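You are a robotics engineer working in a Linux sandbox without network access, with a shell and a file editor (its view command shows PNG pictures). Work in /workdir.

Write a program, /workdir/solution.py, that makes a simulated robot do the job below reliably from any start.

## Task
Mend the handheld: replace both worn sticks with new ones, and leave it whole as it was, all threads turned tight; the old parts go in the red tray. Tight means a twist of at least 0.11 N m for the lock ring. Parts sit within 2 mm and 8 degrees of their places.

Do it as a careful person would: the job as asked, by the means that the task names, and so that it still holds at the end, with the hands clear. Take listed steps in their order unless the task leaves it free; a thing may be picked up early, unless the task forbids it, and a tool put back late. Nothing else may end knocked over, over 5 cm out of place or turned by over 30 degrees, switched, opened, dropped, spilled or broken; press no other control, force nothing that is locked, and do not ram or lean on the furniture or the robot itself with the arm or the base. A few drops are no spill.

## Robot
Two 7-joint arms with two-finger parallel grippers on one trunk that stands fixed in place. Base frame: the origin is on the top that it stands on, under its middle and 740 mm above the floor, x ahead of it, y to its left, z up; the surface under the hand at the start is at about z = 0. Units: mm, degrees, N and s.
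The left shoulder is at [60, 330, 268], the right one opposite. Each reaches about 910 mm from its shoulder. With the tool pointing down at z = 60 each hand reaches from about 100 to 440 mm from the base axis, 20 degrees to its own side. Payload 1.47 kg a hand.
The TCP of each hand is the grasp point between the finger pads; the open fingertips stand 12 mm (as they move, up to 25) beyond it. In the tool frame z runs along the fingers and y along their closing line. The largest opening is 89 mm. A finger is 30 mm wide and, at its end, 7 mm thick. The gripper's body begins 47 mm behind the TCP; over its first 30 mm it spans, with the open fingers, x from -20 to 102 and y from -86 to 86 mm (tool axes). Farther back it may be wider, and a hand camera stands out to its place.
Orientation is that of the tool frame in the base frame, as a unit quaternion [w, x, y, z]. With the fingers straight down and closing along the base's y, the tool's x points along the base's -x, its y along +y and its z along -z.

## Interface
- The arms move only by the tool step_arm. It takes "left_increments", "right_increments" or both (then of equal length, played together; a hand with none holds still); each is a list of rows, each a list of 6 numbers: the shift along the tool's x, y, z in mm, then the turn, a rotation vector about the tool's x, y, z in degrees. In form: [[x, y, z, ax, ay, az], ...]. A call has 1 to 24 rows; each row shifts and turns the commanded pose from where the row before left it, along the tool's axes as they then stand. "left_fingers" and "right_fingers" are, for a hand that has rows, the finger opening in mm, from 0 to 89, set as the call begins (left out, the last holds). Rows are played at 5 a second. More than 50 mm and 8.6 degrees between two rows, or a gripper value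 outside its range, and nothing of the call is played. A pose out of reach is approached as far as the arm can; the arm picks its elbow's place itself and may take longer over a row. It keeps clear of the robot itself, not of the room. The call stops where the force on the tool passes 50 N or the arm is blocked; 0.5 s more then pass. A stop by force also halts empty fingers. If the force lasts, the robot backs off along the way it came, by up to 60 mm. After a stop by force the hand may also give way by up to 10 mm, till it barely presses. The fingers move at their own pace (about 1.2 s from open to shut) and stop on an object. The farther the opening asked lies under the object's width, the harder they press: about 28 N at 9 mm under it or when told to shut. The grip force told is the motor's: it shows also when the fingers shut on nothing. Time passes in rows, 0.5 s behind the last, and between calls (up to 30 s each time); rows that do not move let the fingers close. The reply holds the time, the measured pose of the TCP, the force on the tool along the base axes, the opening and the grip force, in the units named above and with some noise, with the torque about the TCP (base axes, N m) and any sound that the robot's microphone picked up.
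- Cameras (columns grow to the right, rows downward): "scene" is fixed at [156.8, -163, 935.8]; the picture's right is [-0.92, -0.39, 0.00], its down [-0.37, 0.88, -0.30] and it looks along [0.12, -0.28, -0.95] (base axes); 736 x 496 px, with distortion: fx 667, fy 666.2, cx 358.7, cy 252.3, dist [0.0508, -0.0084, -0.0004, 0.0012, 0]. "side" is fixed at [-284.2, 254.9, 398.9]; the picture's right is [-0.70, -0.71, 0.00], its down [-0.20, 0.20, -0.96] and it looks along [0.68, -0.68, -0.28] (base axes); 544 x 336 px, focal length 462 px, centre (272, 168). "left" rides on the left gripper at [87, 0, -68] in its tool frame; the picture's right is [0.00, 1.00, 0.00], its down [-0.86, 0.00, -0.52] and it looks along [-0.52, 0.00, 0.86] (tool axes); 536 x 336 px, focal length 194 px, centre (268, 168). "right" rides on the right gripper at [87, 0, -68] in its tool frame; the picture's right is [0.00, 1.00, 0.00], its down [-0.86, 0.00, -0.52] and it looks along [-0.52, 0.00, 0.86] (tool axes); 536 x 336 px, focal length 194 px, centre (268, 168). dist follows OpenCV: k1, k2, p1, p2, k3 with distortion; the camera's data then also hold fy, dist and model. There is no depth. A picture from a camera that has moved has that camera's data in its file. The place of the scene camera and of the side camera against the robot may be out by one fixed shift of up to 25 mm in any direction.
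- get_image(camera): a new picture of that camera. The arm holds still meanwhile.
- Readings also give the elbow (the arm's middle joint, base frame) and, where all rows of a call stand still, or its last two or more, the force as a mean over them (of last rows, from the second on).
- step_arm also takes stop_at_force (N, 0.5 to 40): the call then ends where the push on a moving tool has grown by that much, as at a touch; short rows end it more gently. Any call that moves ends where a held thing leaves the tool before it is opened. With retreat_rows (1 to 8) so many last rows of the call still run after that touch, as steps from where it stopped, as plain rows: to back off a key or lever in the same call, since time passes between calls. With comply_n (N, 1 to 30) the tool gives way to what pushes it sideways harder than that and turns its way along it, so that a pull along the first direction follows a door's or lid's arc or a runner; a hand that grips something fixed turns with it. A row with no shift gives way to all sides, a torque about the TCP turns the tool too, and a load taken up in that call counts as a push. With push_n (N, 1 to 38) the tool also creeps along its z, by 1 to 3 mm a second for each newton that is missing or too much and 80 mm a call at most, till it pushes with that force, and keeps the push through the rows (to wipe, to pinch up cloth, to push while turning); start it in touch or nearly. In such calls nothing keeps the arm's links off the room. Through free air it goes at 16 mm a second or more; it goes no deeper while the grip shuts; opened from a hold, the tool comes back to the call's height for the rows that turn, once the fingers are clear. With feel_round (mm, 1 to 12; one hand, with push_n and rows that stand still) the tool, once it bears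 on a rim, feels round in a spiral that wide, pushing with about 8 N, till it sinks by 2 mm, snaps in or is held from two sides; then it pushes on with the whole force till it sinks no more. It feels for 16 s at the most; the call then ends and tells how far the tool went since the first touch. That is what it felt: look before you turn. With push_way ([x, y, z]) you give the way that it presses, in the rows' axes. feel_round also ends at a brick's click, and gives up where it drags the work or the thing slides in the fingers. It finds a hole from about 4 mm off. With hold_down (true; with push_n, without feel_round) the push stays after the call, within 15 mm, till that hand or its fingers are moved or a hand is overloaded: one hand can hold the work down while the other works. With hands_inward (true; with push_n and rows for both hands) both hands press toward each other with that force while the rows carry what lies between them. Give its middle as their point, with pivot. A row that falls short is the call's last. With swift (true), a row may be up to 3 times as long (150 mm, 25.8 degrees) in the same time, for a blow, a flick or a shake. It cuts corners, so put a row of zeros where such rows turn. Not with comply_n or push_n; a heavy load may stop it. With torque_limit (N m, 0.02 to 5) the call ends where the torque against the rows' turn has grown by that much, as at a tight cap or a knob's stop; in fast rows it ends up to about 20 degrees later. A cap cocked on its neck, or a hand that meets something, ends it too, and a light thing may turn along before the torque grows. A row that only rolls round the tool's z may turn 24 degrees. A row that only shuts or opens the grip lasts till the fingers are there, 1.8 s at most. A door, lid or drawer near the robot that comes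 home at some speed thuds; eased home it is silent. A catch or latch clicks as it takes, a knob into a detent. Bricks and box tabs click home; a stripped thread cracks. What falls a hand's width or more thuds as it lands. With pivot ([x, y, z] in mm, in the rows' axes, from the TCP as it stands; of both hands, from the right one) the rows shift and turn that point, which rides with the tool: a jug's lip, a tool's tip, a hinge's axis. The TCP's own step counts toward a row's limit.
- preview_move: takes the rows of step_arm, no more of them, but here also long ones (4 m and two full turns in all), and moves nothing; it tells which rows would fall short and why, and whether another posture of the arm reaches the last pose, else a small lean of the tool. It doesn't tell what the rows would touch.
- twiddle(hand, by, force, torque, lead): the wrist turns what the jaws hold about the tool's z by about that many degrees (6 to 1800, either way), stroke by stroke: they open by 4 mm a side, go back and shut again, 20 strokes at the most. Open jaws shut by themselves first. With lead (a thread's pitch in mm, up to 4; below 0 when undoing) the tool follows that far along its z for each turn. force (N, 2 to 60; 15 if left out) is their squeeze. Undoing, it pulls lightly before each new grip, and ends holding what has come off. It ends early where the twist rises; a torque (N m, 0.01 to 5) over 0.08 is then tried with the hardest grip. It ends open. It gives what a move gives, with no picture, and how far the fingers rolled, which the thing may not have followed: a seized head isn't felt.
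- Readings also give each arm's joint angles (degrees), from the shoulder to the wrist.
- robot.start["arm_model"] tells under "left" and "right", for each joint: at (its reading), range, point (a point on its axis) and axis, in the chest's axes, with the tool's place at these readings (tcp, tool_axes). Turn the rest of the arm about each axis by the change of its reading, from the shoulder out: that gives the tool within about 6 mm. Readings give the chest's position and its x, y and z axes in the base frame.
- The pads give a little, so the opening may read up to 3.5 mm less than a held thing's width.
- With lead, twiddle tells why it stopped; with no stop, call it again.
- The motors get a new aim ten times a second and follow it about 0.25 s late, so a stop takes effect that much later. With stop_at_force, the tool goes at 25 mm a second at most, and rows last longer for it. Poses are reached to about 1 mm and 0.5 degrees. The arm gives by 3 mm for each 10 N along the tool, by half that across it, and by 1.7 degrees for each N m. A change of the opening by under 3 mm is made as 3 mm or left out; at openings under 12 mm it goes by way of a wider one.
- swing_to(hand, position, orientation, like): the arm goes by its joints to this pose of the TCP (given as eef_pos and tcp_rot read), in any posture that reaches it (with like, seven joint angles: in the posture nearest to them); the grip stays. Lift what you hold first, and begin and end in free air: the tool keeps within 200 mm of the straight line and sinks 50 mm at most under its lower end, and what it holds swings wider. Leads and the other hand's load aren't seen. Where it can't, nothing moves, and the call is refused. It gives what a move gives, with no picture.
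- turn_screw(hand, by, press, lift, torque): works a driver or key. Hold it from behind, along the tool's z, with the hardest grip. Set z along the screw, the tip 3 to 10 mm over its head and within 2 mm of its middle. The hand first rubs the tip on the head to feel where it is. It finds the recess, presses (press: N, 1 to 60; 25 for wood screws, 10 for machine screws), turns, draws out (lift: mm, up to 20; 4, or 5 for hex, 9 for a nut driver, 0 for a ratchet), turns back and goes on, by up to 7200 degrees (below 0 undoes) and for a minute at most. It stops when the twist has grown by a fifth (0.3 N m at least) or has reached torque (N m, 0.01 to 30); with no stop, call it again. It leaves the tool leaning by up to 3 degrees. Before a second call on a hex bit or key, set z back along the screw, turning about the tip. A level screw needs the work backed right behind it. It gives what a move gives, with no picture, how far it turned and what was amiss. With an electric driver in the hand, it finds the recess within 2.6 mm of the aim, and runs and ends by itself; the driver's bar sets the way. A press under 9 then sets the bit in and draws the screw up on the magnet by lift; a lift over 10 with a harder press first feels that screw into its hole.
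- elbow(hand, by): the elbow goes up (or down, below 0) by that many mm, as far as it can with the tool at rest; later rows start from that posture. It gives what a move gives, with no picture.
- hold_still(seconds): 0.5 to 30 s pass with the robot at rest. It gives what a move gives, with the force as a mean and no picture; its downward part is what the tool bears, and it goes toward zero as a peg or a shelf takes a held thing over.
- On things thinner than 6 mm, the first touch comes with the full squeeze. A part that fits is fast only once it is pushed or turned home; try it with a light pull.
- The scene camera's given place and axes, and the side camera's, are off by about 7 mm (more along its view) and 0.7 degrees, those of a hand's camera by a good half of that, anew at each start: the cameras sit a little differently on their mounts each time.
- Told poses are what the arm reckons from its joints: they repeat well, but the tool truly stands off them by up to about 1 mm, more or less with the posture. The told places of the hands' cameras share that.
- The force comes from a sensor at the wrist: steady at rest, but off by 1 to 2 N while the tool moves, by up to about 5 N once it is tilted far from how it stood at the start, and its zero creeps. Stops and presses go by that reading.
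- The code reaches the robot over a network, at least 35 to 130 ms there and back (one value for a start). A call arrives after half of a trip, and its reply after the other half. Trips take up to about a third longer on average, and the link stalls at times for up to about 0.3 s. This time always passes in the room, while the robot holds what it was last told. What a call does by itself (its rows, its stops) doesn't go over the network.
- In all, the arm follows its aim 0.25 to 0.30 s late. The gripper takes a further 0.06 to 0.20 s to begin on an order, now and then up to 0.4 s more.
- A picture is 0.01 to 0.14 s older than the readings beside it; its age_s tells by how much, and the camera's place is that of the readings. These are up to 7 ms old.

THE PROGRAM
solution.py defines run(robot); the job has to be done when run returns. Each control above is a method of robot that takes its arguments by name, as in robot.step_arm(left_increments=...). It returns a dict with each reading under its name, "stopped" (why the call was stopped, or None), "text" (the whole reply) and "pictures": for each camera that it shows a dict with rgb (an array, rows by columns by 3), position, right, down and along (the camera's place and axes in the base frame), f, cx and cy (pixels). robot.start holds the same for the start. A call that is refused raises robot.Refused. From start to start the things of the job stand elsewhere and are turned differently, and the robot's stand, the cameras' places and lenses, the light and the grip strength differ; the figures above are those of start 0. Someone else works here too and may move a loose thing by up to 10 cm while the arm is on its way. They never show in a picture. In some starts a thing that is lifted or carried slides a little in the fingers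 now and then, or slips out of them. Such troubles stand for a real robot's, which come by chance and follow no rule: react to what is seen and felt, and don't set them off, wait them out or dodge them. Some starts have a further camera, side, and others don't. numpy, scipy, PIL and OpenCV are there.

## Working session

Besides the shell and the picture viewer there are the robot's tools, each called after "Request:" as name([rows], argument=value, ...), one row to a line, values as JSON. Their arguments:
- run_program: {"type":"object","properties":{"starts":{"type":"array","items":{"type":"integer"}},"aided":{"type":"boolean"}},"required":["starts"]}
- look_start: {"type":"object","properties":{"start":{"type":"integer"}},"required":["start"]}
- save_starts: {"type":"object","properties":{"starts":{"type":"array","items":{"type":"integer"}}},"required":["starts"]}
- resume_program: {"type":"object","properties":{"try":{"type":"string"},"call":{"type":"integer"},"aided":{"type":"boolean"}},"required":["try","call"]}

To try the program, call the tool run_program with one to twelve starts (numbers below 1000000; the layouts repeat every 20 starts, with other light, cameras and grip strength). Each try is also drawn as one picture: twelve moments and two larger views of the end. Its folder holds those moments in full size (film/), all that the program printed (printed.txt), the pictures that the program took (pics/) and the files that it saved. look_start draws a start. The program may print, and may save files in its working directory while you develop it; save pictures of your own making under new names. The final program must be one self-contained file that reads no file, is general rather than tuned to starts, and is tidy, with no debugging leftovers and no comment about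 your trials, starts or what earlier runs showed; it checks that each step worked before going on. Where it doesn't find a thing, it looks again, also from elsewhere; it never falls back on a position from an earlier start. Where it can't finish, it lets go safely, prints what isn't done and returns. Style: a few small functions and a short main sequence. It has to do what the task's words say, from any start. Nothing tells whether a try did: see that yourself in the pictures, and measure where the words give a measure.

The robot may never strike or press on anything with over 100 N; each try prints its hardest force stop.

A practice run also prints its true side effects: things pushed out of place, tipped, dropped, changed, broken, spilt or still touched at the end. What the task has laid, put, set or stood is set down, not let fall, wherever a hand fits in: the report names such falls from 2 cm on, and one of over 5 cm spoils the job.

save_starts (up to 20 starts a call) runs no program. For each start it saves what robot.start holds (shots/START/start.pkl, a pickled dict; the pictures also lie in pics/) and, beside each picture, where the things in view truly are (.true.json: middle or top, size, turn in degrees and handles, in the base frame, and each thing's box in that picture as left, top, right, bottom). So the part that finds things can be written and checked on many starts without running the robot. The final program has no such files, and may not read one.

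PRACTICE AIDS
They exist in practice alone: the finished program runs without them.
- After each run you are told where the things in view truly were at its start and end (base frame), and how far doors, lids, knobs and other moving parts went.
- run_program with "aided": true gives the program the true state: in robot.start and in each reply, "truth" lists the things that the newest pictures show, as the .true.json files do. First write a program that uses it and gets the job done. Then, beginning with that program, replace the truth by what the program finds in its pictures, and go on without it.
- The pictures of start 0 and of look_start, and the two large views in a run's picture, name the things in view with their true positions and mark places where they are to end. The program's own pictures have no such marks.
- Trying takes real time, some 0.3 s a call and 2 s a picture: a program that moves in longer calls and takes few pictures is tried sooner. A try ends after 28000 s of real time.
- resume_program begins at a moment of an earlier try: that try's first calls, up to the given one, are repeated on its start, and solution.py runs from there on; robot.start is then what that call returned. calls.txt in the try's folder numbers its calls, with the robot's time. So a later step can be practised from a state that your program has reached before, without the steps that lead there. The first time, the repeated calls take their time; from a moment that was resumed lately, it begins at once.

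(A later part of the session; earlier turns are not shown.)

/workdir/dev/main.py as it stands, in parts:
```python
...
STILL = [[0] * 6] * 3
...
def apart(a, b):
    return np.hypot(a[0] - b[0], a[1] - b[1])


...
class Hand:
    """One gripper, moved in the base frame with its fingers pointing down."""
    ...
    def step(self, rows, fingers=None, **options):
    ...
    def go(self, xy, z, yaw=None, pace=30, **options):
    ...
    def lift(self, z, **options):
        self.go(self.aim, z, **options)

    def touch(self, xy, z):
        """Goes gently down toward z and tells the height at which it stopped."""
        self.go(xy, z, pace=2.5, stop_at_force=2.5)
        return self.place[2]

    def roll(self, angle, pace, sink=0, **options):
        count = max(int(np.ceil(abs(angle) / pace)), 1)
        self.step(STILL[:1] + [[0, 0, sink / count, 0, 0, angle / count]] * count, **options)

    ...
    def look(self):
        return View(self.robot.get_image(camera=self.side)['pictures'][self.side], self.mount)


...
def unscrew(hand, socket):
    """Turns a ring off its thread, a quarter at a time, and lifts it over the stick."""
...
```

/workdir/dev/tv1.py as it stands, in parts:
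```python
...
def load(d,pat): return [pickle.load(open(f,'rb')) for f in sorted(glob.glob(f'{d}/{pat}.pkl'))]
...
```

```bash
cd /workdir && cut -c1-250 runs/023_start216/printed.txt | head -42; grep -n "" runs/023_start211/calls.txt | sed -n 58,72p | cut -c1-260
```

```text
  14.8 #000 unfold  -> None | p=[ 290.9 -277.6  200.8] yaw=-1 w=56.0 fz=0.1 tq=0.0 | 
  27.6 #006 survey  -> ([array([ 292.3, -170.6]), array([ 292.3, -338.8])], np.float64(0.02121972173902975), array([-0.8, -0.8,  2.5, -0.1,  0.2,  0.1])) | p=[ 293.4 -170.7   84. ] yaw=-101 w=56.0 fz=0.1 tq=0.0 | lock[-1.4 -0.3 33. ]y-90t0 worn[-3.4 
  31.7 #008 .locate lock -> [ 292.1 -170.8   37.7] | p=[ 293.  -171.1   84.2] yaw=-191 w=56.0 fz=0.8 tq=0.0 | lock[-0.1 -0.2 33. ]y-90t0 worn[-2.1 -0.2 32. ]y-90t0
  35.7 #008 ..touch  -> 54.1 | p=[ 293.1 -171.4   54.1] yaw=-191 w=56.0 fz=0.0 tq=0.0 | lock[-1.1  0.4 33. ]y-90t0 worn[-3.1  0.4 32. ]y-90t0
  75.5 #008 ..comes_free  -> True | p=[ 293.  -171.1   61.8] yaw=-101 w=42.8 fz=0.2 tq=0.0 | lock[ 0.  -0.9 39. ]y-84t0 worn[-2.   0.1 32. ]y-90t0
  77.0 #008 .unscrew  -> None | p=[ 292.5 -171.7   87.3] yaw=-101 w=42.4 fz=0.3 tq=0.0 | lock[-0.5 -0.3 61. ]y-86t1 worn[-1.5  0.7 32. ]y-90t0
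  77.5 #008 ..!! stopped in row 1 (right hand): the held thing left the tool; the commanded pose is now the measured one [] | p=[ 296.5 -166.3   87.3] yaw=-100 w=29.6 fz=0.5 tq=0.0 | lock[-3.5 -4.7 36. ]y-82t0 worn[-5.5 -5.7 32. ]y-90t0
  77.5 #008 .parking_spot RAISED Setback('the lock ring is not in the fingers') | p=[ 296.5 -166.3   87.3] yaw=-100 w=29.6 fz=0.5 tq=0.0 | lock[-3.5 -4.7 36. ]y-82t0 worn[-5.5 -5.7 32. ]y-90t0
  77.5 #008 take_off_ring RAISED Setback('the lock ring is not in the fingers') | p=[ 296.5 -166.3   87.3] yaw=-100 w=29.6 fz=0.5 tq=0.0 | lock[-3.5 -4.7 36. ]y-82t0 worn[-5.5 -5.7 32. ]y-90t0
take_off_ring: the lock ring is not in the fingers
  78.3 #008 let_go  -> None | p=[ 296.6 -166.2   87.2] yaw=-100 w=29.6 fz=0.3 tq=0.0 | lock[-3.6 -4.8 36. ]y-82t0 worn[-5.6 -5.8 32. ]y-90t0
  82.8 #010 .locate lock -> [ 292.6 -171.1   40.7] | p=[ 291.9 -173.5   85.2] yaw=-191 w=55.6 fz=0.3 tq=0.0 | lock[ 0.4  0.1 36. ]y-82t0 worn[-1.6 -0.9 32. ]y-90t0
  86.7 #010 ..touch  -> 54.3 | p=[ 292.5 -171.4   54.3] yaw=-191 w=55.6 fz=0.1 tq=0.0 | lock[ 0.5  0.4 36. ]y-82t0 worn[-1.5 -0.6 32. ]y-90t0
 127.0 #010 ..comes_free  -> False | p=[ 292.5 -171.2   59.2] yaw=-101 w=43.2 fz=-0.3 tq=0.01 | lock[ 0.5  0.2 36. ]y-80t0 worn[-2.5  0.2 32. ]y-90t0
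 135.9 #010 ..comes_free  -> False | p=[ 292.5 -170.9   59.5] yaw=-101 w=43.6 fz=-0.8 tq=0.01 | lock[-0.5 -0.1 36. ]y-79t0 worn[-2.5 -0.1 32. ]y-90t0
 145.4 #010 ..comes_free  -> False | p=[ 292.4 -171.    61.2] yaw=-101 w=43.2 fz=-1.5 tq=0.02 | lock[ 0.6  0.  37. ]y-80t0 worn[-2.4  0.  33. ]y-90t0
 154.9 #010 ..comes_free  -> False | p=[ 292.4 -171.1   60.9] yaw=-101 w=43.2 fz=-1.5 tq=0.0 | lock[-0.4  0.1 36. ]y-79t0 worn[-2.4  0.1 32. ]y-90t0
 164.2 #010 ..comes_free  -> False | p=[ 292.4 -171.    61.7] yaw=-101 w=43.2 fz=-1.5 tq=0.01 | lock[-0.4  0.  36. ]y-80t0 worn[-2.4  0.  32. ]y-90t0
 168.2 #010 ..!! stopped in row 1 (right hand): the held thing left the tool; the commanded pose is now the measured one [] | p=[ 293.7 -170.5   65.9] yaw=-191 w=30.0 fz=0.6 tq=0.0 | lock[-1.7 -0.5 36. ]y-80t0 worn[-3.7 -0.5 32. ]y-90t0
 168.2 #010 .unscrew RAISED Setback('stopped in row 1 (right hand): the held thing left the tool; the commanded pose is now the measured one') | p=[ 293.7 -170.5   65.9] yaw=-191 w=30.0 fz=0.6 tq=0.0 | lock[-1.7 -0.5 36. ]y-80t0 worn[-3.7 -0.5 32. ]y
 168.2 #010 take_off_ring RAISED Setback('stopped in row 1 (right hand): the held thing left the tool; the commanded pose is now the measured one') | p=[ 293.7 -170.5   65.9] yaw=-191 w=30.0 fz=0.6 tq=0.0 | lock[-1.7 -0.5 36. ]y-80t0 worn[-3.7 -0.5 3
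take_off_ring: stopped in row 1 (right hand): the held thing left the tool; the commanded pose is now the measured one
 170.1 #010 let_go  -> None | p=[ 293.4 -170.7   85.2] yaw=-191 w=36.0 fz=0.0 tq=0.0 | lock[-1.4 -0.3 36. ]y-80t0 worn[-3.4 -0.3 32. ]y-90t0
 174.7 #012 .locate lock -> [ 292.7 -170.6   41.2] | p=[ 292.2 -171.3   85.7] yaw=-101 w=56.0 fz=0.3 tq=0.0 | lock[-0.7 -0.4 36. ]y-80t0 worn[-2.7 -0.4 32. ]y-90t0
 180.9 #012 ..touch  -> 54.7 | p=[ 292.1 -171.4   54.7] yaw=-191 w=56.0 fz=0.5 tq=0.0 | lock[-0.1  0.4 36. ]y-80t0 worn[-2.1  0.4 32. ]y-90t0
 221.1 #012 ..comes_free  -> False | p=[ 291.8 -171.5   58.2] yaw=-101 w=43.2 fz=-2.1 tq=0.03 | lock[ 0.2  0.5 36. ]y-80t0 worn[-2.8  0.5 32. ]y-90t0
 230.5 #012 ..comes_free  -> False | p=[ 292.2 -171.7   59.6] yaw=-101 w=43.6 fz=-1.7 tq=0.02 | lock[-0.2  0.7 36. ]y-79t0 worn[-2.2  0.7 32. ]y-90t0
 239.2 #012 ..comes_free  -> False | p=[ 291.5 -171.5   60.2] yaw=-101 w=43.6 fz=0.0 tq=0.02 | lock[ 0.5  0.5 36. ]y-79t0 worn[-2.5  0.5 32. ]y-90t0
 248.0 #012 ..comes_free  -> False | p=[ 291.7 -171.4   60.7] yaw=-101 w=43.6 fz=-0.8 tq=0.02 | lock[ 0.3  0.4 36. ]y-79t0 worn[-2.7  0.4 32. ]y-90t0
 256.9 #012 ..comes_free  -> False | p=[ 291.9 -171.4   61.8] yaw=-101 w=43.2 fz=-0.7 tq=0.03 | lock[ 0.1  0.4 36. ]y-79t0 worn[-1.9  0.4 32. ]y-90t0
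 265.8 #012 ..comes_free  -> False | p=[ 291.9 -171.7   62.3] yaw=-101 w=43.2 fz=-0.9 tq=0.02 | lock[ 0.1  0.7 36. ]y-79t0 worn[-1.9  0.7 32. ]y-91t0
 270.6 #012 ..!! stopped in row 7 (right hand): the held thing left the tool; the commanded pose is now the measured one [] | p=[ 292.5 -172.1   66.2] yaw=-100 w=30.4 fz=1.1 tq=0.01 | lock[-0.5  1.1 36. ]y-79t0 worn[-2.5  1.1 32. ]y-90t0
 270.6 #012 .unscrew RAISED Setback('stopped in row 7 (right hand): the held thing left the tool; the commanded pose is now the measured one') | p=[ 292.5 -172.1   66.2] yaw=-100 w=30.4 fz=1.1 tq=0.01 | lock[-0.5  1.1 36. ]y-79t0 worn[-2.5  1.1 32. ]
 270.6 #012 take_off_ring RAISED Setback('stopped in row 7 (right hand): the held thing left the tool; the commanded pose is now the measured one') | p=[ 292.5 -172.1   66.2] yaw=-100 w=30.4 fz=1.1 tq=0.01 | lock[-0.5  1.1 36. ]y-79t0 worn[-2.5  1.1 
take_off_ring: stopped in row 7 (right hand): the held thing left the tool; the commanded pose is now the measured one
 272.4 #012 let_go  -> None | p=[ 292.  -172.1   85.2] yaw=-100 w=36.4 fz=0.2 tq=0.0 | lock[ 0.   1.1 36. ]y-79t0 worn[-2.   1.1 32. ]y-90t0
 276.9 #014 .locate lock -> [ 291.7 -171.2   40.9] | p=[ 292.1 -171.    85.1] yaw=-191 w=56.4 fz=0.1 tq=0.0 | lock[ 0.3  0.2 36. ]y-79t0 worn[-1.7  0.2 32. ]y-90t0
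 280.9 #014 ..touch  -> 54.3 | p=[ 291.9 -170.8   54.3] yaw=-191 w=56.4 fz=0.3 tq=0.0 | lock[ 0.1 -0.2 36. ]y-79t0 worn[-1.9 -0.2 32. ]y-90t0
 318.3 #014 ..comes_free  -> True | p=[ 291.4 -171.1   62.1] yaw=-101 w=43.6 fz=0.1 tq=-0.01 | lock[-0.4  0.1 39. ]y-79t1 worn[-2.4  0.1 32. ]y-90t0
 319.7 #014 .unscrew  -> None | p=[ 291.5 -171.2   87.7] yaw=-101 w=43.6 fz=-0.1 tq=-0.01 | lock[ 0.5  0.2 64. ]y-79t1 worn[-2.5  0.2 32. ]y-90t0
 320.7 #015 .parking_spot  -> [270.2 -80.7] | p=[ 322.6 -130.5   87.3] yaw=-96 w=43.6 fz=0.0 tq=0.0 | lock[ 0.4 -0.5 64. ]y-74t0
 326.4 #015 ..touch  -> 28.7 | p=[270.9 -80.9  28.7] yaw=-130 w=43.6 fz=0.7 tq=0.01 | lock[ 0.1 -0.1  6. ]y-108t0
58:58 90.3 s get_image
59:59 92.4 s step_arm
60:60 92.5 s get_image
61:61 93.8 s step_arm
62:62 93.9 s get_image
63:63 94.8 s step_arm
64:64 95.7 s step_arm
65:65 97.9 s step_arm
66:66 99.0 s step_arm
67:67 99.8 s step_arm
68:68 100.7 s step_arm
69:69 100.8 s get_image
70:70 103.3 s step_arm
71:71 103.5 s get_image
72:72 106.5 s step_arm
```

```bash
cd /workdir && grep -n "" runs/023_start216/calls.txt | sed -n 44,56p; cat > dev/exp1.py <<'E'

def run(robot):
    np.set_printoptions(precision=1, suppress=True, linewidth=250)
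    rd = Hand.read
    def read(self, reply, anew):
        rd(self, reply, anew); print('>>', self.place, 'aim', self.aim, round(self.yaw), reply['right_joint angles'], reply['stopped'], '|', reply['text'].split('\n')[0][:300], [l for l in reply['text'].split('\n') if 'row' in l][:2])
    Hand.read = read
    hand = Hand(robot, 'right')
    hand.go([192, -389], 85, -159)
    hand.aim = hand.place
    hand.go([230, -330], 85, -180)
    hand.go([192, -389], 85, -204)
    hand.go([192, -389], 85, -159)
    hand.go([192, -389], 85, -249)
    hand.go([230, -330], 85, -204)
    for x in (200, 190, 180, 170):
        hand.go([x, -330], 85, -180)
        hand.go([x, -330], 85, -135)
        hand.go([x, -330], 85, -225)
        hand.go([x, -330], 85, -180)
E
cat dev/main.py dev/exp1.py > solution.py
```

```text
44:44 72.9 s step_arm
45:45 74.1 s step_arm
46:46 75.5 s step_arm
47:47 77.0 s step_arm
48:48 77.5 s step_arm
49:49 78.3 s step_arm
50:50 79.7 s step_arm
51:51 79.8 s get_image
52:52 82.8 s step_arm
53:53 82.9 s get_image
54:54 83.7 s step_arm
55:55 84.5 s step_arm
56:56 86.7 s step_arm
```

Request:
resume_program(try="023_start211", call=57, aided=true)

```text
start 211: the program ran to its end; ended at 126 s after 22 calls; force stops 0; side effects: none; picture: runs/024_start211/film.png
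truly, at the start (base frame, mm): new stick middle [295.0, -164.0, 22.0], turned -86.0 degrees; new stick middle [299.0, -218.0, 22.0], turned -86.0 degrees; lock ring middle [192.0, -221.0, 33.0], turned -90.0 degrees; lock ring middle [192.0, -389.0, 33.0], turned -90.0 degrees; worn stick middle [190.0, -221.0, 32.0], turned -90.0 degrees; worn stick middle [190.0, -389.0, 32.0], turned -90.0 degrees; red tray top [301.0, -410.0, 4.0], turned -90.0 degrees; leaflet middle [464.0, -340.0, 133.0], turned -88.0 degrees; drift logger middle [388.0, 52.0, 33.0], turned -90.0 degrees; wiring chart middle [536.0, 135.0, 133.0], turned -90.0 degrees; red tray middle [301.0, -410.0, 9.0], turned -90.0 degrees; blue plug middle [270.0, -55.0, 6.0], turned -180.0 degrees; green tray middle [299.0, -191.0, 6.0], turned -86.0 degrees; red plug middle [227.0, -55.0, 6.0], turned -180.0 degrees; handheld middle [180.0, -305.0, 20.0], turned -90.0 degrees; yellow plug middle [184.0, -55.0, 6.0], turned -180.0 degrees
truly, at the end (base frame, mm): new stick middle [295.0, -164.0, 22.0], turned -86.0 degrees; new stick middle [299.0, -218.0, 22.0], turned -86.0 degrees; lock ring middle [169.0, -131.0, 6.0], turned -112.0 degrees; lock ring middle [193.0, -389.0, 33.0], turned -90.0 degrees; worn stick middle [190.0, -222.0, 32.0], turned -90.0 degrees; worn stick middle [191.0, -390.0, 32.0], turned -90.0 degrees; red tray top [301.0, -410.0, 4.0], turned -90.0 degrees; handheld middle [180.0, -305.0, 20.0], turned -90.0 degrees; red tray middle [301.0, -410.0, 9.0], turned -90.0 degrees; green tray middle [299.0, -191.0, 6.0], turned -86.0 degrees; leaflet middle [464.0, -340.0, 133.0], turned -88.0 degrees; yellow plug middle [184.0, -55.0, 6.0], turned -180.0 degrees; red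 plug middle [227.0, -55.0, 6.0], turned -180.0 degrees; green plug middle [141.0, -55.0, 6.0], turned -180.0 degrees; blue plug middle [270.0, -55.0, 6.0], turned -180.0 degrees; stick jig middle [388.0, 218.0, 45.0], turned -90.0 degrees
330.5   85.2] aim [ 190. -330.   85.] -135 [107.7, 42.6, -133.8, 170.4, -139.9, -49.9, 73.1] None | t: 112.5 []
>> [ 189.4 -330.3   85.6] aim [ 190. -330.   85.] -225 [88.8, 66.0, -122.8, 174.3, -125.1, -69.0, 140.8] None | t: 115.5 []
>> [ 189.5 -330.6   85.5] aim [ 190. -330.   85.] -180 [96.8, 53.7, -127.7, 172.6, -131.5, -58.7, 105.3] None | t: 117.4 []
>> [ 186.8 -331.2   85.6] aim [ 180. -330.   85.] -180 [96.8, 54.1, -128.4, 173.0, -131.9, -58.8, 105.0] None | t: 118.3 ["right hand out of reach, approached as far as the arm can: row 1 (row 1: the arm would meet the robot's body; short by 8.0 mm and 0.0 degrees)"]
>> [ 186.5 -330.7   85.2] aim [ 180. -330.   85.] -135 [99.2, 52.1, -129.4, 172.7, -133.3, -57.0, 96.7] None | t: 119.3 ["right hand out of reach, approached as far as the arm can: row 2 (row 2: the arm would meet the robot's body; short by 0.0 mm and 4.0 degrees)"]
>> [ 187.1 -330.8   85.4] aim [ 180. -330.   85.] -225 [96.1, 55.8, -127.7, 173.3, -130.9, -60.1, 108.1] None | t: 120.6 ["right hand out of reach, approached as far as the arm can: row 3 (row 3: the arm would meet the robot's body; short by 0.0 mm and 8.0 degrees)"]
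>> [ 186.6 -330.7   85.1] aim [ 180. -330.   85.] -180 [99.2, 51.7, -129.5, 172.6, -133.4, -56.7, 97.2] None | t: 121.8 ["right hand out of reach, approached as far as the arm can: row 3 (row 3: the arm would meet the robot's body; short by 0.0 mm and 8.0 degrees)"]
>> [ 186.5 -330.7   85.1] aim [ 170. -330.   85.] -180 [99.2, 51.7, -129.5, 172.7, -133.4, -56.7, 97.2] None | t: 122.7 ["right hand out of reach, approached as far as the arm can: row 1 (row 1: the arm would meet the robot's body; short by 10.0 mm and 0.0 degrees)"]
>> [ 186.5 -330.7   85.1] aim [ 170. -330.   85.] -135 [99.2, 51.7, -129.5, 172.7, -133.4, -56.7, 97.2] None | t: 123.6 ["right hand out of reach, approached as far as the arm can: row 1 (row 1: the arm would meet the robot's body; short by 0.0 mm and 8.0 degrees)"]
>> [ 186.8 -330.6   85.2] aim [ 170. -330.   85.] -225 [96.3, 55.4, -127.8, 173.3, -131.1, -59.7, 108.2] None | t: 124.8 ["right hand out of reach, approached as far as the arm can: row 3 (row 3: the arm would meet the robot's body; short by 0.0 mm and 8.0 degrees)"]
>> [ 186.7 -330.5   85.5] aim [ 170. -330.   85.] -180 [98.9, 52.2, -129.3, 172.7, -133.1, -57.2, 96.9] None | t: 126.1 ["right hand out of reach, approached as far as the arm can: row 3 (row 3: the arm would meet the robot's body; short by 0.0 mm and 8.0 degrees)"]
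```

```bash
cd /workdir && cut -c1-290 runs/024_start211/printed.txt | head -12; python - <<'E'
import pickle,glob,json
import numpy as np
seen={}
for s in range(20):
    for f in glob.glob(f'shots/{s}/**/*.true.json',recursive=True):
        d=json.load(open(f)); L=d if isinstance(d,list) else d.get('things',d.get('truth'))
        for x in L:
            if x['name'] in('handheld','red tray','green tray') and 'centre' in x: seen.setdefault(s,{})[x['name']]=(x['centre'][:2],x['yaw'])
for s,v in seen.items(): print(s,v)
E
```

```text
>> [ 168.8 -131.1   84.8] aim [ 168.8 -131.1   84.8] -164 [137.4, 69.4, -104.6, 156.9, -111.4, -76.6, 144.3] None | t: 90.2 []
>> [ 183.8 -303.6   84.2] aim [ 192. -389.   85.] -159 [110.1, 53.3, -128.3, 172.9, -132.1, -58.0, 97.4] None | t: 92.2 ["right hand out of reach, approached as far as the arm can: row 7 (row 7: the arm would meet the robot's body; short by 28.0 mm and 1.0 degrees)"]
>> [ 229.4 -331.5   85.7] aim [ 230. -330.   85.] -180 [92.1, 47.8, -118.2, 164.9, -128.2, -56.4, 109.8] None | t: 93.5 []
>> [ 189.4 -389.6   85.5] aim [ 192. -389.   85.] -204 [75.6, 46.5, -127.0, 169.2, -133.8, -53.7, 112.2] None | t: 94.8 []
>> [ 189.4 -389.9   85.3] aim [ 192. -389.   85.] -159 [86.8, 36.0, -133.3, 167.0, -143.2, -46.0, 80.4] None | t: 96.7 []
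>> [ 189.9 -389.8   85.6] aim [ 192. -389.   85.] -249 [66.9, 57.9, -122.0, 171.0, -126.3, -63.1, 146.0] None | t: 99.8 []
>> [ 229.7 -331.2   85.5] aim [ 230. -330.   85.] -204 [88.0, 55.3, -115.9, 166.0, -123.5, -62.4, 128.0] None | t: 101.7 []
>> [ 199.1 -330.4   85.3] aim [ 200. -330.   85.] -180 [96.1, 52.0, -125.6, 170.9, -130.4, -57.9, 106.4] None | t: 103.0 []
>> [ 199.  -331.1   85.5] aim [ 200. -330.   85.] -135 [106.5, 41.1, -131.1, 168.6, -139.1, -49.2, 74.5] None | t: 104.8 []
>> [ 198.7 -330.8   85.7] aim [ 200. -330.   85.] -225 [88.3, 64.4, -120.8, 172.5, -123.9, -68.2, 142.3] None | t: 107.9 []
>> [ 199.1 -330.8   85.2] aim [ 200. -330.   85.] -180 [95.9, 51.7, -125.7, 170.9, -130.5, -57.7, 105.8] None | t: 109.7 []
>> [ 189.5 -330.8   85. ] aim [ 190. -330.   85.] -180 [96.9, 53.2, -128.0, 172.6, -131.6, -58.2, 105.1] None | t: 110.6 []
0 {'green tray': ([355.0, -194.0], -70.0), 'handheld': ([230.0, -305.0], -90.0)}
1 {'green tray': ([348.0, -60.0], -90.0), 'handheld': ([230.0, -205.0], -90.0), 'red tray': ([388.0, -269.0], -80.0)}
2 {'handheld': ([230.0, -205.0], -90.0), 'red tray': ([394.0, -251.0], 149.0), 'green tray': ([362.0, -107.0], -71.0)}
3 {'red tray': ([418.0, -424.0], 87.0), 'green tray': ([438.0, -264.0], -96.0)}
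4 {'red tray': ([365.0, -293.0], 26.0), 'handheld': ([230.0, -205.0], -90.0), 'green tray': ([381.0, -140.0], -68.0)}
5 {'red tray': ([416.0, -356.0], -92.0), 'green tray': ([399.0, -126.0], -81.0), 'handheld': ([280.0, -255.0], -90.0)}
6 {'green tray': ([436.0, -129.0], -80.0), 'handheld': ([280.0, -205.0], -90.0), 'red tray': ([411.0, -324.0], 104.0)}
7 {'handheld': ([280.0, -305.0], -90.0), 'red tray': ([408.0, -363.0], -100.0), 'green tray': ([413.0, -195.0], -72.0)}
8 {'green tray': ([428.0, -128.0], -109.0), 'handheld': ([280.0, -205.0], -90.0)}
9 {'green tray': ([396.0, -169.0], -90.0), 'red tray': ([407.0, -310.0], -90.0)}
10 {'red tray': ([384.0, -391.0], 31.0), 'green tray': ([385.0, -188.0], -90.0), 'handheld': ([230.0, -305.0], -90.0)}
11 {'green tray': ([299.0, -191.0], -86.0), 'red tray': ([301.0, -410.0], -90.0)}
12 {'green tray': ([353.0, -100.0], -85.0), 'red tray': ([378.0, -336.0], -109.0), 'handheld': ([230.0, -205.0], -90.0)}
13 {'red tray': ([289.0, -251.0], -80.0), 'green tray': ([305.0, -103.0], -93.0), 'handheld': ([180.0, -205.0], -90.0)}
14 {'green tray': ([393.0, -97.0], -71.0), 'handheld': ([230.0, -205.0], -90.0), 'red tray': ([368.0, -250.0], 52.0)}
15 {'red tray': ([357.0, -260.0], -90.0), 'handheld': ([230.0, -205.0], -90.0), 'green tray': ([346.0, -104.0], -83.0)}
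16 {'green tray': ([405.0, -145.0], -98.0), 'handheld': ([280.0, -255.0], -90.0)}
17 {'red tray': ([363.0, -280.0], -86.0), 'handheld': ([230.0, -205.0], -90.0), 'green tray': ([358.0, -105.0], -97.0)}
18 {'red tray': ([354.0, -376.0], 81.0), 'handheld': ([230.0, -255.0], -90.0), 'green tray': ([358.0, -215.0], -99.0)}
19 {'green tray': ([372.0, -187.0], -97.0), 'red tray': ([351.0, -372.0], 94.0), 'handheld': ([230.0, -255.0], -90.0)}
```

```bash
cd /workdir && cat > dev/exp2.py <<'E'

def run(robot):
    np.set_printoptions(precision=1, suppress=True, linewidth=250)
    rd = Hand.read
    S = np.array([292.3, -170.8])
    def read(self, reply, anew):
        rd(self, reply, anew)
        tr = ' '.join(f"{x['name'][:4]}{np.array(x['centre']) - [*S, 0]}y{x['yaw']:.0f}t{x['tilt']}" for x in reply.get('truth') or [] if 'centre' in x and apart(x['centre'], S) < 25)
        print(f"{reply['t']:.1f}", self.place, round(self.yaw), 'w', self.width, 'f', reply['right_ft_force'], 'tq', self.twist, reply['stopped'], tr, [l for l in reply['text'].split('\n') if 'sound' in l.lower() or 'twiddle' in l])
    Hand.read = read
    hand = Hand(robot, 'right')
    hand.go(S, 85, -191, fingers=56)
    hand.look()
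    hand.lift(72); hand.touch(S, 55)
    print('pull first')
    hand.step(STILL[:1], 30); hand.step(STILL)
    hand.step([[0, 0, -2, 0, 0, 0]] + STILL)
    hand.step([[0, 0, 2, 0, 0, 0]] + STILL)
    for k in range(3):
        print('stroke', k)
        for _ in range(3):
            hand.step([[0, 0, 0, 0, 0, -15]] * 2 + STILL)
        print(' pull')
        hand.step([[0, 0, -2, 0, 0, 0]] + STILL)
        hand.step([[0, 0, 2, 0, 0, 0]] + STILL)
        print(' back')
        hand.roll(90, 22.5, fingers=52)
        hand.go(S, 55)
        hand.step(STILL[:1], 30)
    print('pulling while turning')
    hand.step([[0, 0, -1.5, 0, 0, 0]] + STILL)
    for _ in range(6):
        hand.step([[0, 0, 0, 0, 0, -15]] + STILL)
    hand.step([[0, 0, -3, 0, 0, 0]] + STILL)
E
cat dev/main.py dev/exp2.py > solution.py
```

```text
(no output)
```

Request:
resume_program(try="023_start216", call=49, aided=true)

```text
start 216: the program ran to its end; ended at 137 s after 40 calls; force stops 0; side effects: hh ring0 is still touched; picture: runs/025_start216/film.png
truly, at the start (base frame, mm): new stick middle [407.0, -118.0, 22.0], turned -98.0 degrees; new stick middle [399.0, -172.0, 22.0], turned -98.0 degrees; lock ring middle [292.0, -171.0, 33.0], turned -90.0 degrees; lock ring middle [292.0, -339.0, 33.0], turned -90.0 degrees; worn stick middle [290.0, -171.0, 32.0], turned -90.0 degrees; worn stick middle [290.0, -339.0, 32.0], turned -90.0 degrees; red tray top [396.0, -337.0, 4.0], turned -94.0 degrees; drift logger middle [488.0, 102.0, 33.0], turned -90.0 degrees; wiring chart middle [636.0, 185.0, 133.0], turned -90.0 degrees; leaflet middle [571.0, -261.0, 133.0], turned -87.0 degrees; blue plug middle [370.0, -4.0, 6.0], turned -180.0 degrees; green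 tray middle [405.0, -145.0, 6.0], turned -98.0 degrees; red plug middle [327.0, -4.0, 6.0], turned -180.0 degrees; yellow plug middle [284.0, -4.0, 6.0], turned -180.0 degrees; red tray middle [396.0, -337.0, 9.0], turned -94.0 degrees; stick jig middle [488.0, 268.0, 45.0], turned -90.0 degrees
truly, at the end (base frame, mm): new stick middle [407.0, -118.0, 22.0], turned -98.0 degrees; new stick middle [399.0, -172.0, 22.0], turned -98.0 degrees; lock ring middle [292.0, -171.0, 40.0], turned -86.0 degrees; lock ring middle [292.0, -339.0, 33.0], turned -90.0 degrees; worn stick middle [291.0, -171.0, 32.0], turned -90.0 degrees; worn stick middle [291.0, -339.0, 32.0], turned -90.0 degrees; red tray top [396.0, -337.0, 4.0], turned -94.0 degrees; handheld middle [280.0, -255.0, 20.0], turned -90.0 degrees; green tray middle [405.0, -145.0, 6.0], turned -98.0 degrees; yellow plug middle [284.0, -4.0, 6.0], turned -180.0 degrees; red plug middle [327.0, -4.0, 6.0], turned -180.0 degrees; green plug middle [241.0, -4.0, 6.0], turned -180.0 degrees; blue plug middle [370.0, -4.0, 6.0], turned -180.0 degrees; red tray middle [396.0, -337.0, 9.0], turned -94.0 degrees; leaflet middle [571.0, -261.0, 133.0], turned -87.0 degrees; drift logger middle [488.0, 102.0, 33.0], turned -90.0 degrees
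92.1 -171.3   55.5] -191 w 52.0 f [-0.1, -0.4, 0.3] tq 0.01 None lock[-0.3 -0.2 36. ]y95t0 worn[-1.3 -0.2 32. ]y-90t0 []
112.3 [ 292.2 -171.3   55.3] -191 w 52.0 f [0.0, -0.2, 0.6] tq 0.01 None lock[-0.3 -0.2 36. ]y95t0 worn[-1.3 -0.2 32. ]y-90t0 []
113.5 [ 292.1 -171.3   55.4] -191 w 42.4 f [0.0, 0.1, 0.9] tq 0.01 None lock[-0.3 -0.2 36. ]y94t0 worn[-1.3 -0.2 32. ]y-90t0 []
stroke 2
115.1 [ 292.3 -171.3   55.4] -161 w 42.4 f [0.1, -0.1, 0.6] tq 0.01 None lock[-0.3 -0.2 36. ]y125t0 worn[-1.3 -0.2 32. ]y-90t0 []
116.7 [ 292.4 -171.4   55.2] -131 w 42.4 f [0.1, 0.1, 0.4] tq 0.0 None lock[-0.3 -0.2 36. ]y154t0 worn[-1.3 -0.2 32. ]y-90t0 []
118.3 [ 292.3 -171.4   55.3] -101 w 42.4 f [0.2, 0.3, 0.4] tq 0.0 None lock[-0.3 -0.2 36. ]y-176t0 worn[-1.3 -0.2 32. ]y-90t0 []
 pull
119.8 [ 292.2 -171.6   56.8] -101 w 42.4 f [-0.1, -0.1, 0.0] tq 0.0 None lock[-0.3 -0.2 37. ]y-176t0 worn[-1.3 -0.2 32. ]y-90t0 []
121.3 [ 292.3 -171.3   55.5] -101 w 42.4 f [0.1, -0.1, 1.4] tq 0.0 None lock[-0.3 -0.2 36. ]y-176t0 worn[-1.3 -0.2 32. ]y-90t0 []
 back
123.1 [ 292.2 -170.9   55.4] -191 w 52.0 f [0.0, -0.5, 0.5] tq -0.01 None lock[-0.3 -0.2 36. ]y-176t0 worn[-1.3 -0.2 32. ]y-90t0 []
123.9 [ 291.8 -170.6   55.1] -191 w 52.0 f [0.0, -0.2, 0.3] tq 0.0 None lock[-0.3 -0.2 36. ]y-176t0 worn[-1.3 -0.2 32. ]y-90t0 []
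125.3 [ 291.8 -170.6   55.1] -191 w 42.4 f [0.1, -0.3, 0.5] tq 0.0 None lock[-0.3 -0.2 36. ]y-176t0 worn[-1.3 -0.2 32. ]y-90t0 []
pulling while turning
126.7 [ 291.9 -170.3   56.2] -191 w 42.4 f [0.1, -0.4, 0.1] tq 0.0 None lock[-0.3 -0.2 37. ]y-176t0 worn[-1.3 -0.2 32. ]y-90t0 []
128.2 [ 292.2 -170.7   56.5] -176 w 42.4 f [0.1, -0.1, 0.3] tq 0.0 None lock[ 0.7 -0.2 37. ]y-161t0 worn[-1.3 -0.2 32. ]y-90t0 []
129.6 [ 292.3 -170.6   56.2] -161 w 42.4 f [0.2, 0.1, 0.1] tq 0.0 None lock[ 0.7 -0.2 37. ]y-146t0 worn[-1.3 -0.2 32. ]y-90t0 []
131.0 [ 292.2 -170.6   56.6] -146 w 42.4 f [0.2, -0.2, 0.4] tq 0.0 None lock[ 0.7 -0.2 37. ]y-131t0 worn[-1.3 -0.2 32. ]y-90t0 []
132.4 [ 292.2 -170.7   56.2] -131 w 42.4 f [0.3, -0.4, 0.3] tq 0.0 None lock[-0.3 -0.2 37. ]y-116t0 worn[-1.3 -0.2 32. ]y-90t0 []
133.9 [ 292.2 -170.8   56.6] -116 w 42.4 f [0.4, -0.3, 0.5] tq 0.01 None lock[-0.3 -0.2 37. ]y-101t0 worn[-1.3 -0.2 32. ]y-90t0 []
135.3 [ 292.  -171.    56.3] -101 w 42.4 f [0.3, -0.1, 0.1] tq 0.0 None lock[-0.3 -0.2 37. ]y-86t0 worn[-1.3 -0.2 32. ]y-90t0 []
136.7 [ 292.  -171.1   59.3] -101 w 42.4 f [0.1, -0.1, 0.2] tq 0.01 None lock[-0.3 -0.2 40. ]y-86t0 worn[-1.3 -0.2 32. ]y-90t0 []
```

```bash
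cd /workdir && cut -c1-200 runs/025_start216/printed.txt
```

```text
78.3 [ 296.6 -166.2   87.2] -100 w 29.6 f [0.1, 0.0, 0.3] tq 0.0 None lock[ 0.7 -0.2 36. ]y-82t0 worn[-1.3 -1.2 32. ]y-90t0 []
81.4 [ 292.  -170.6   85.4] -191 w 55.6 f [0.4, 0.0, 0.1] tq 0.01 None lock[ 0.7 -0.2 36. ]y-82t0 worn[-1.3 -1.2 32. ]y-90t0 []
82.4 [ 292.3 -171.    71.6] -191 w 55.6 f [0.2, -0.2, 0.4] tq 0.01 None lock[ 0.7 -0.2 36. ]y-82t0 worn[-1.3 -1.2 32. ]y-90t0 []
84.4 [ 292.2 -170.5   55.4] -191 w 55.6 f [0.3, 0.0, 0.3] tq 0.0 None lock[ 0.7 -0.2 36. ]y-82t0 worn[-1.3 -1.2 32. ]y-90t0 []
pull first
85.8 [ 292.1 -170.7   55.4] -191 w 43.2 f [-0.2, -0.6, 0.6] tq 0.02 None lock[ 0.7 -0.2 36. ]y-82t0 worn[-1.3 -0.2 32. ]y-90t0 []
87.0 [ 292.1 -170.7   55.4] -191 w 43.2 f [-0.3, -0.8, 0.6] tq 0.03 None lock[ 0.7 -0.2 36. ]y-82t0 worn[-1.3 -0.2 32. ]y-90t0 []
88.5 [ 292.2 -170.8   57.3] -191 w 43.2 f [0.1, 0.1, 0.1] tq 0.01 None lock[ 0.7 -0.2 38. ]y-82t0 worn[-1.3 -0.2 32. ]y-90t0 []
89.9 [ 292.3 -170.6   55.5] -191 w 43.2 f [0.2, -0.2, 0.7] tq 0.01 None lock[ 0.7 -0.2 36. ]y-82t0 worn[-1.3 -0.2 32. ]y-90t0 []
stroke 0
91.5 [ 292.2 -170.5   55.5] -161 w 43.2 f [-0.1, -0.1, 0.4] tq 0.01 None lock[ 0.7 -0.2 36. ]y-52t0 worn[-1.3 -0.2 32. ]y-90t0 []
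93.1 [ 292.3 -170.9   55.5] -131 w 43.2 f [0.0, 0.0, 0.4] tq 0.0 None lock[ 0.7 -0.2 36. ]y-22t0 worn[-1.3 -0.2 32. ]y-90t0 []
94.7 [ 292.3 -171.    55.5] -101 w 43.2 f [0.2, -0.1, 0.6] tq 0.0 None lock[-0.3 -0.2 36. ]y8t0 worn[-1.3 -0.2 32. ]y-90t0 []
 pull
96.2 [ 292.4 -171.2   57.2] -101 w 43.2 f [0.2, -0.2, 0.1] tq 0.0 None lock[-0.3 -0.2 38. ]y8t0 worn[-1.3 -0.2 32. ]y-90t0 []
97.6 [ 292.3 -171.2   55.2] -101 w 43.2 f [0.0, -0.2, 0.9] tq 0.01 None lock[-0.3 -0.2 36. ]y8t0 worn[-1.3 -0.2 32. ]y-90t0 []
 back
99.5 [ 292.3 -170.4   55.2] -191 w 52.4 f [0.0, 0.3, 0.5] tq 0.0 None lock[-0.3 -0.2 36. ]y8t0 worn[-1.3 -0.2 32. ]y-90t0 []
100.3 [ 292.3 -170.5   55.2] -191 w 52.4 f [-0.1, -0.1, 0.3] tq 0.0 None lock[-0.3 -0.2 36. ]y8t0 worn[-1.3 -0.2 32. ]y-90t0 []
101.7 [ 292.3 -170.4   55.2] -191 w 42.8 f [-0.1, -0.2, 0.5] tq -0.01 None lock[-0.3 -0.2 36. ]y7t0 worn[-1.3 -0.2 32. ]y-90t0 []
stroke 1
103.4 [ 292.5 -170.6   55.2] -161 w 42.8 f [0.0, 0.1, 0.4] tq 0.0 None lock[-0.3 -0.2 36. ]y36t0 worn[-1.3 -0.2 32. ]y-90t0 []
105.0 [ 292.5 -170.7   55.2] -131 w 42.8 f [0.1, 0.0, 0.4] tq 0.0 None lock[-0.3 -0.2 36. ]y66t0 worn[-1.3 -0.2 32. ]y-90t0 []
106.6 [ 292.6 -170.7   55.3] -101 w 42.8 f [-0.1, 0.2, 0.5] tq 0.0 None lock[-0.3 -0.2 36. ]y96t0 worn[-1.3 -0.2 32. ]y-90t0 []
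 pull
108.0 [ 292.7 -170.9   57.3] -101 w 42.8 f [0.0, 0.0, 0.2] tq 0.0 None lock[-0.3 -0.2 38. ]y96t0 worn[-1.3 -0.2 32. ]y-90t0 []
109.4 [ 292.6 -170.8   55.4] -101 w 42.8 f [0.3, -0.3, 1.1] tq 0.0 None lock[ 0.7 -0.2 36. ]y96t0 worn[-1.3 -0.2 32. ]y-90t0 []
 back
111.4 [ 292.1 -171.3   55.5] -191 w 52.0 f [-0.1, -0.4, 0.3] tq 0.01 None lock[-0.3 -0.2 36. ]y95t0 worn[-1.3 -0.2 32. ]y-90t0 []
112.3 [ 292.2 -171.3   55.3] -191 w 52.0 f [0.0, -0.2, 0.6] tq 0.01 None lock[-0.3 -0.2 36. ]y95t0 worn[-1.3 -0.2 32. ]y-90t0 []
113.5 [ 292.1 -171.3   55.4] -191 w 42.4 f [0.0, 0.1, 0.9] tq 0.01 None lock[-0.3 -0.2 36. ]y94t0 worn[-1.3 -0.2 32. ]y-90t0 []
stroke 2
115.1 [ 292.3 -171.3   55.4] -161 w 42.4 f [0.1, -0.1, 0.6] tq 0.01 None lock[-0.3 -0.2 36. ]y125t0 worn[-1.3 -0.2 32. ]y-90t0 []
116.7 [ 292.4 -171.4   55.2] -131 w 42.4 f [0.1, 0.1, 0.4] tq 0.0 None lock[-0.3 -0.2 36. ]y154t0 worn[-1.3 -0.2 32. ]y-90t0 []
118.3 [ 292.3 -171.4   55.3] -101 w 42.4 f [0.2, 0.3, 0.4] tq 0.0 None lock[-0.3 -0.2 36. ]y-176t0 worn[-1.3 -0.2 32. ]y-90t0 []
 pull
119.8 [ 292.2 -171.6   56.8] -101 w 42.4 f [-0.1, -0.1, 0.0] tq 0.0 None lock[-0.3 -0.2 37. ]y-176t0 worn[-1.3 -0.2 32. ]y-90t0 []
121.3 [ 292.3 -171.3   55.5] -101 w 42.4 f [0.1, -0.1, 1.4] tq 0.0 None lock[-0.3 -0.2 36. ]y-176t0 worn[-1.3 -0.2 32. ]y-90t0 []
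 back
123.1 [ 292.2 -170.9   55.4] -191 w 52.0 f [0.0, -0.5, 0.5] tq -0.01 None lock[-0.3 -0.2 36. ]y-176t0 worn[-1.3 -0.2 32. ]y-90t0 []
123.9 [ 291.8 -170.6   55.1] -191 w 52.0 f [0.0, -0.2, 0.3] tq 0.0 None lock[-0.3 -0.2 36. ]y-176t0 worn[-1.3 -0.2 32. ]y-90t0 []
125.3 [ 291.8 -170.6   55.1] -191 w 42.4 f [0.1, -0.3, 0.5] tq 0.0 None lock[-0.3 -0.2 36. ]y-176t0 worn[-1.3 -0.2 32. ]y-90t0 []
pulling while turning
126.7 [ 291.9 -170.3   56.2] -191 w 42.4 f [0.1, -0.4, 0.1] tq 0.0 None lock[-0.3 -0.2 37. ]y-176t0 worn[-1.3 -0.2 32. ]y-90t0 []
128.2 [ 292.2 -170.7   56.5] -176 w 42.4 f [0.1, -0.1, 0.3] tq 0.0 None lock[ 0.7 -0.2 37. ]y-161t0 worn[-1.3 -0.2 32. ]y-90t0 []
129.6 [ 292.3 -170.6   56.2] -161 w 42.4 f [0.2, 0.1, 0.1] tq 0.0 None lock[ 0.7 -0.2 37. ]y-146t0 worn[-1.3 -0.2 32. ]y-90t0 []
131.0 [ 292.2 -170.6   56.6] -146 w 42.4 f [0.2, -0.2, 0.4] tq 0.0 None lock[ 0.7 -0.2 37. ]y-131t0 worn[-1.3 -0.2 32. ]y-90t0 []
132.4 [ 292.2 -170.7   56.2] -131 w 42.4 f [0.3, -0.4, 0.3] tq 0.0 None lock[-0.3 -0.2 37. ]y-116t0 worn[-1.3 -0.2 32. ]y-90t0 []
133.9 [ 292.2 -170.8   56.6] -116 w 42.4 f [0.4, -0.3, 0.5] tq 0.01 None lock[-0.3 -0.2 37. ]y-101t0 worn[-1.3 -0.2 32. ]y-90t0 []
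135.3 [ 292.  -171.    56.3] -101 w 42.4 f [0.3, -0.1, 0.1] tq 0.0 None lock[-0.3 -0.2 37. ]y-86t0 worn[-1.3 -0.2 32. ]y-90t0 []
136.7 [ 292.  -171.1   59.3] -101 w 42.4 f [0.1, -0.1, 0.2] tq 0.01 None lock[-0.3 -0.2 40. ]y-86t0 worn[-1.3 -0.2 32. ]y-90t0 []
```

```bash
cd /workdir && python - <<'E'
s=open('dev/exp2.py').read()
s=s[:s.index("    hand.go(S, 85, -191")]+'''    hand.go(S, 85, -191, fingers=56)
    hand.look()
    try: unscrew(hand, np.array([292.6, -171.1]))
    except Setback as e: print(e)
    print(' ' * 2100)
'''
open('dev/exp3.py','w').write(s)
E
cat dev/main.py dev/exp3.py > solution.py
```

```text
(no output)
```

Request:
resume_program(try="023_start216", call=49, aided=true)

```text
start 216: the program ran to its end; ended at 147 s after 36 calls; force stops 0; side effects: hh ring0 is still touched; picture: runs/026_start216/film.png
truly, at the start (base frame, mm): new stick middle [407.0, -118.0, 22.0], turned -98.0 degrees; new stick middle [399.0, -172.0, 22.0], turned -98.0 degrees; lock ring middle [292.0, -171.0, 33.0], turned -90.0 degrees; lock ring middle [292.0, -339.0, 33.0], turned -90.0 degrees; worn stick middle [290.0, -171.0, 32.0], turned -90.0 degrees; worn stick middle [290.0, -339.0, 32.0], turned -90.0 degrees; red tray top [396.0, -337.0, 4.0], turned -94.0 degrees; drift logger middle [488.0, 102.0, 33.0], turned -90.0 degrees; wiring chart middle [636.0, 185.0, 133.0], turned -90.0 degrees; leaflet middle [571.0, -261.0, 133.0], turned -87.0 degrees; blue plug middle [370.0, -4.0, 6.0], turned -180.0 degrees; green tray middle [405.0, -145.0, 6.0], turned -98.0 degrees; red plug middle [327.0, -4.0, 6.0], turned -180.0 degrees; yellow plug middle [284.0, -4.0, 6.0], turned -180.0 degrees; red tray middle [396.0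, -337.0, 9.0], turned -94.0 degrees; stick jig middle [488.0, 268.0, 45.0], turned -90.0 degrees
truly, at the end (base frame, mm): new stick middle [407.0, -118.0, 22.0], turned -98.0 degrees; new stick middle [399.0, -172.0, 22.0], turned -98.0 degrees; lock ring middle [292.0, -171.0, 64.0], turned -80.0 degrees; lock ring middle [291.0, -337.0, 38.0], turned -90.0 degrees; worn stick middle [290.0, -171.0, 61.0], turned -90.0 degrees; worn stick middle [289.0, -338.0, 38.0], turned -90.0 degrees; red tray top [396.0, -337.0, 4.0], turned -94.0 degrees; handheld middle [281.0, -252.0, 37.0], turned -90.0 degrees; green tray middle [405.0, -145.0, 6.0], turned -98.0 degrees; yellow plug middle [284.0, -4.0, 6.0], turned -180.0 degrees; red plug middle [327.0, -4.0, 6.0], turned -180.0 degrees; green plug middle [241.0, -4.0, 6.0], turned -180.0 degrees; blue plug middle [370.0, -4.0, 6.0], turned -180.0 degrees; red tray middle [396.0, -337.0, 9.0], turned -94.0 degrees; leaflet middle [571.0, -261.0, 133.0], turned -87.0 degrees; drift logger middle [488.0, 102.0, 33.0], turned -90.0 degrees
90t0 []
143.8 [ 292.4 -171.    60.4] -101 w 43.2 f [0.7, 0.1, 0.2] tq -0.01 None lock[-0.3 -0.2 36. ]y-79t0 worn[-2.3 -0.2 32. ]y-90t0 []
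145.2 [ 292.1 -171.    62.5] -101 w 43.2 f [0.1, -0.5, -1.2] tq 0.0 None lock[-0.3 -0.2 38. ]y-79t1 worn[-2.3 -0.2 35. ]y-90t1 []
146.6 [ 292.1 -171.4   88.9] -101 w 43.2 f [0.2, -0.7, -2.2] tq 0.03 None lock[-0.3 -0.2 64. ]y-80t8 worn[-2.3 -0.2 61. ]y-90t8 []
```

```bash
cd /workdir && cut -c1-125 runs/026_start216/printed.txt
```

```text
78.3 [ 296.6 -166.2   87.2] -100 w 29.6 f [0.1, 0.0, 0.3] tq 0.0 None lock[ 0.7 -0.2 36. ]y-82t0 worn[-1.3 -1.2 32. ]y-90t0 [
81.3 [ 292.4 -170.7   85.2] -191 w 55.6 f [0.4, 0.0, 0.2] tq 0.01 None lock[ 0.7 -0.2 36. ]y-82t0 worn[-1.3 -1.2 32. ]y-90t0 
82.4 [ 292.3 -170.6   85.3] -191 w 55.6 f [0.3, 0.0, 0.2] tq 0.01 None lock[ 0.7 -0.2 36. ]y-82t0 worn[-1.3 -1.2 32. ]y-90t0 
83.2 [ 292.4 -171.5   72.3] -191 w 55.6 f [0.2, 0.0, 0.3] tq 0.01 None lock[ 0.7 -0.2 36. ]y-82t0 worn[-1.3 -1.2 32. ]y-90t0 
85.5 [ 292.5 -170.8   54.7] -191 w 55.6 f [0.2, 0.0, 0.1] tq 0.0 None lock[ 0.7 -0.2 36. ]y-82t0 worn[-1.3 -1.2 32. ]y-90t0 [
88.6 [ 292.5 -171.    55.1] -101 w 43.2 f [0.1, -0.5, 0.5] tq 0.03 None lock[ 0.7 -0.2 36. ]y-80t0 worn[-1.3 -0.2 32. ]y-90t0
90.8 [ 292.5 -170.5   56.1] -191 w 52.4 f [0.1, -0.1, 0.5] tq 0.0 None lock[-0.3 -0.2 36. ]y-80t0 worn[-1.3 -0.2 32. ]y-90t0 
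93.4 [ 292.2 -171.3   56. ] -101 w 43.6 f [-1.1, 0.1, 0.5] tq -0.08 None lock[-0.3 -0.2 36. ]y-79t0 worn[-2.3 -1.2 32. ]y-90t
95.5 [ 292.2 -171.1   56.7] -191 w 52.4 f [0.2, -0.2, 0.6] tq 0.0 None lock[-0.3 -0.2 36. ]y-79t0 worn[-2.3 -1.2 32. ]y-90t0 
97.9 [ 291.5 -171.1   57.4] -101 w 43.6 f [-1.8, 1.0, 2.8] tq -0.11 None lock[-1.3 -0.2 36. ]y-79t0 worn[-3.3 -0.2 32. ]y-89t
100.5 [ 292.2 -171.6   56.2] -191 w 52.4 f [0.3, -0.2, 0.4] tq 0.0 None lock[-0.3 -0.2 36. ]y-79t0 worn[-2.3 -0.2 32. ]y-90t0
103.9 [ 292.5 -171.3   56.7] -101 w 43.6 f [-0.3, -0.6, 0.3] tq -0.02 None lock[-0.3 -0.2 36. ]y-79t0 worn[-2.3 -0.2 32. ]y-9
106.6 [ 292.7 -170.7   57.1] -191 w 52.4 f [0.1, -0.2, 0.4] tq 0.0 None lock[-0.3  0.8 36. ]y-80t0 worn[-2.3 -0.2 32. ]y-90t0
109.2 [ 291.7 -170.6   57.6] -101 w 43.6 f [-2.2, 0.9, 1.6] tq -0.12 None lock[-1.3 -0.2 36. ]y-79t0 worn[-3.3 -0.2 32. ]y-89
111.1 [ 292.8 -171.2   57.4] -191 w 52.4 f [0.1, 0.1, 0.4] tq 0.0 None lock[-0.3 -0.2 36. ]y-79t0 worn[-2.3 -0.2 32. ]y-90t0 
113.5 [ 292.1 -171.1   58.1] -101 w 43.6 f [-1.2, 0.4, 0.5] tq -0.09 None lock[-0.3 -0.2 36. ]y-79t0 worn[-2.3 -0.2 32. ]y-90
115.5 [ 292.2 -171.7   57.7] -191 w 52.4 f [0.1, -0.3, 0.2] tq 0.01 None lock[-0.3 -0.2 36. ]y-79t0 worn[-2.3 -0.2 32. ]y-90t
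118.9 [ 292.5 -171.2   58.6] -101 w 43.2 f [-1.2, -1.4, 0.1] tq -0.04 None lock[ 0.7 -0.2 36. ]y-79t0 worn[-1.3 -0.2 32. ]y-9
121.5 [ 292.7 -170.9   58.8] -191 w 52.4 f [-0.1, 0.0, 0.3] tq 0.0 None lock[ 0.7 -0.2 36. ]y-80t0 worn[-1.3 -0.2 32. ]y-90t0
123.9 [ 292.5 -170.8   59.3] -101 w 43.6 f [-2.1, 0.5, 1.4] tq -0.08 None lock[-0.3 -0.2 36. ]y-79t0 worn[-2.3 -0.2 32. ]y-90
124.7 [ 292.6 -170.8   59.4] -101 w 43.6 f [-1.8, 0.5, 1.2] tq -0.04 None lock[-0.3 -0.2 36. ]y-79t0 worn[-2.3 -0.2 32. ]y-90
126.0 [ 292.7 -170.8   59.4] -101 w 43.6 f [-1.4, 0.6, 1.2] tq -0.03 None lock[-0.3 -0.2 36. ]y-79t0 worn[-2.3 -0.2 32. ]y-90
127.4 [ 292.6 -170.8   61.6] -101 w 43.6 f [-0.1, -0.7, -2.2] tq -0.01 None lock[-0.3 -0.2 38. ]y-79t1 worn[-2.3 -0.2 34. ]y-
128.2 [ 292.7 -170.7   59.3] -101 w 43.2 f [0.3, 0.6, -0.8] tq 0.0 None lock[ 0.7 -0.2 36. ]y-80t0 worn[-2.3 -0.2 32. ]y-90t0
130.3 [ 292.4 -171.3   60.1] -191 w 52.4 f [0.3, 0.3, 0.9] tq 0.0 None lock[ 0.7 -0.2 36. ]y-80t0 worn[-2.3 -0.2 32. ]y-90t0 
133.1 [ 292.2 -171.3   59.8] -101 w 43.6 f [-0.5, 0.3, 0.6] tq -0.12 None lock[-0.3 -0.2 36. ]y-79t0 worn[-2.3 -0.2 32. ]y-90
133.9 [ 292.2 -171.3   59.8] -101 w 43.6 f [-0.1, -0.5, 0.5] tq -0.07 None lock[-0.3 -0.2 36. ]y-79t0 worn[-2.3 -0.2 32. ]y-9
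135.1 [ 292.2 -171.3   59.8] -101 w 43.6 f [0.2, -0.6, 0.6] tq -0.07 None lock[-0.3 -0.2 36. ]y-79t0 worn[-2.3 -0.2 32. ]y-90
136.5 [ 292.5 -171.    62.7] -101 w 43.2 f [-1.0, -0.6, -2.0] tq -0.05 None lock[ 0.7 -0.2 39. ]y-79t1 worn[-2.3 -0.2 35. ]y-
137.3 [ 292.4 -170.7   59.8] -101 w 43.2 f [-0.5, -0.3, -1.5] tq -0.01 None lock[ 0.7 -0.2 36. ]y-80t0 worn[-2.3 -0.2 32. ]y-
139.1 [ 292.2 -170.9   59.5] -191 w 52.4 f [0.2, 0.1, 0.2] tq 0.0 None lock[ 0.7 -0.2 36. ]y-80t0 worn[-2.3 -0.2 32. ]y-90t0 
141.7 [ 291.9 -171.    60.5] -101 w 43.2 f [-0.8, 1.9, 0.2] tq -0.06 None lock[-0.3 -0.2 36. ]y-79t0 worn[-2.3 -0.2 32. ]y-90
142.5 [ 292.3 -171.    60.6] -101 w 43.2 f [-0.8, 2.1, 0.2] tq -0.04 None lock[-0.3 -0.2 36. ]y-79t0 worn[-2.3 -0.2 32. ]y-90
143.8 [ 292.4 -171.    60.4] -101 w 43.2 f [0.7, 0.1, 0.2] tq -0.01 None lock[-0.3 -0.2 36. ]y-79t0 worn[-2.3 -0.2 32. ]y-90t
145.2 [ 292.1 -171.    62.5] -101 w 43.2 f [0.1, -0.5, -1.2] tq 0.0 None lock[-0.3 -0.2 38. ]y-79t1 worn[-2.3 -0.2 35. ]y-90t
146.6 [ 292.1 -171.4   88.9] -101 w 43.2 f [0.2, -0.7, -2.2] tq 0.03 None lock[-0.3 -0.2 64. ]y-80t8 worn[-2.3 -0.2 61. ]y-90
                                                                                                                             
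```

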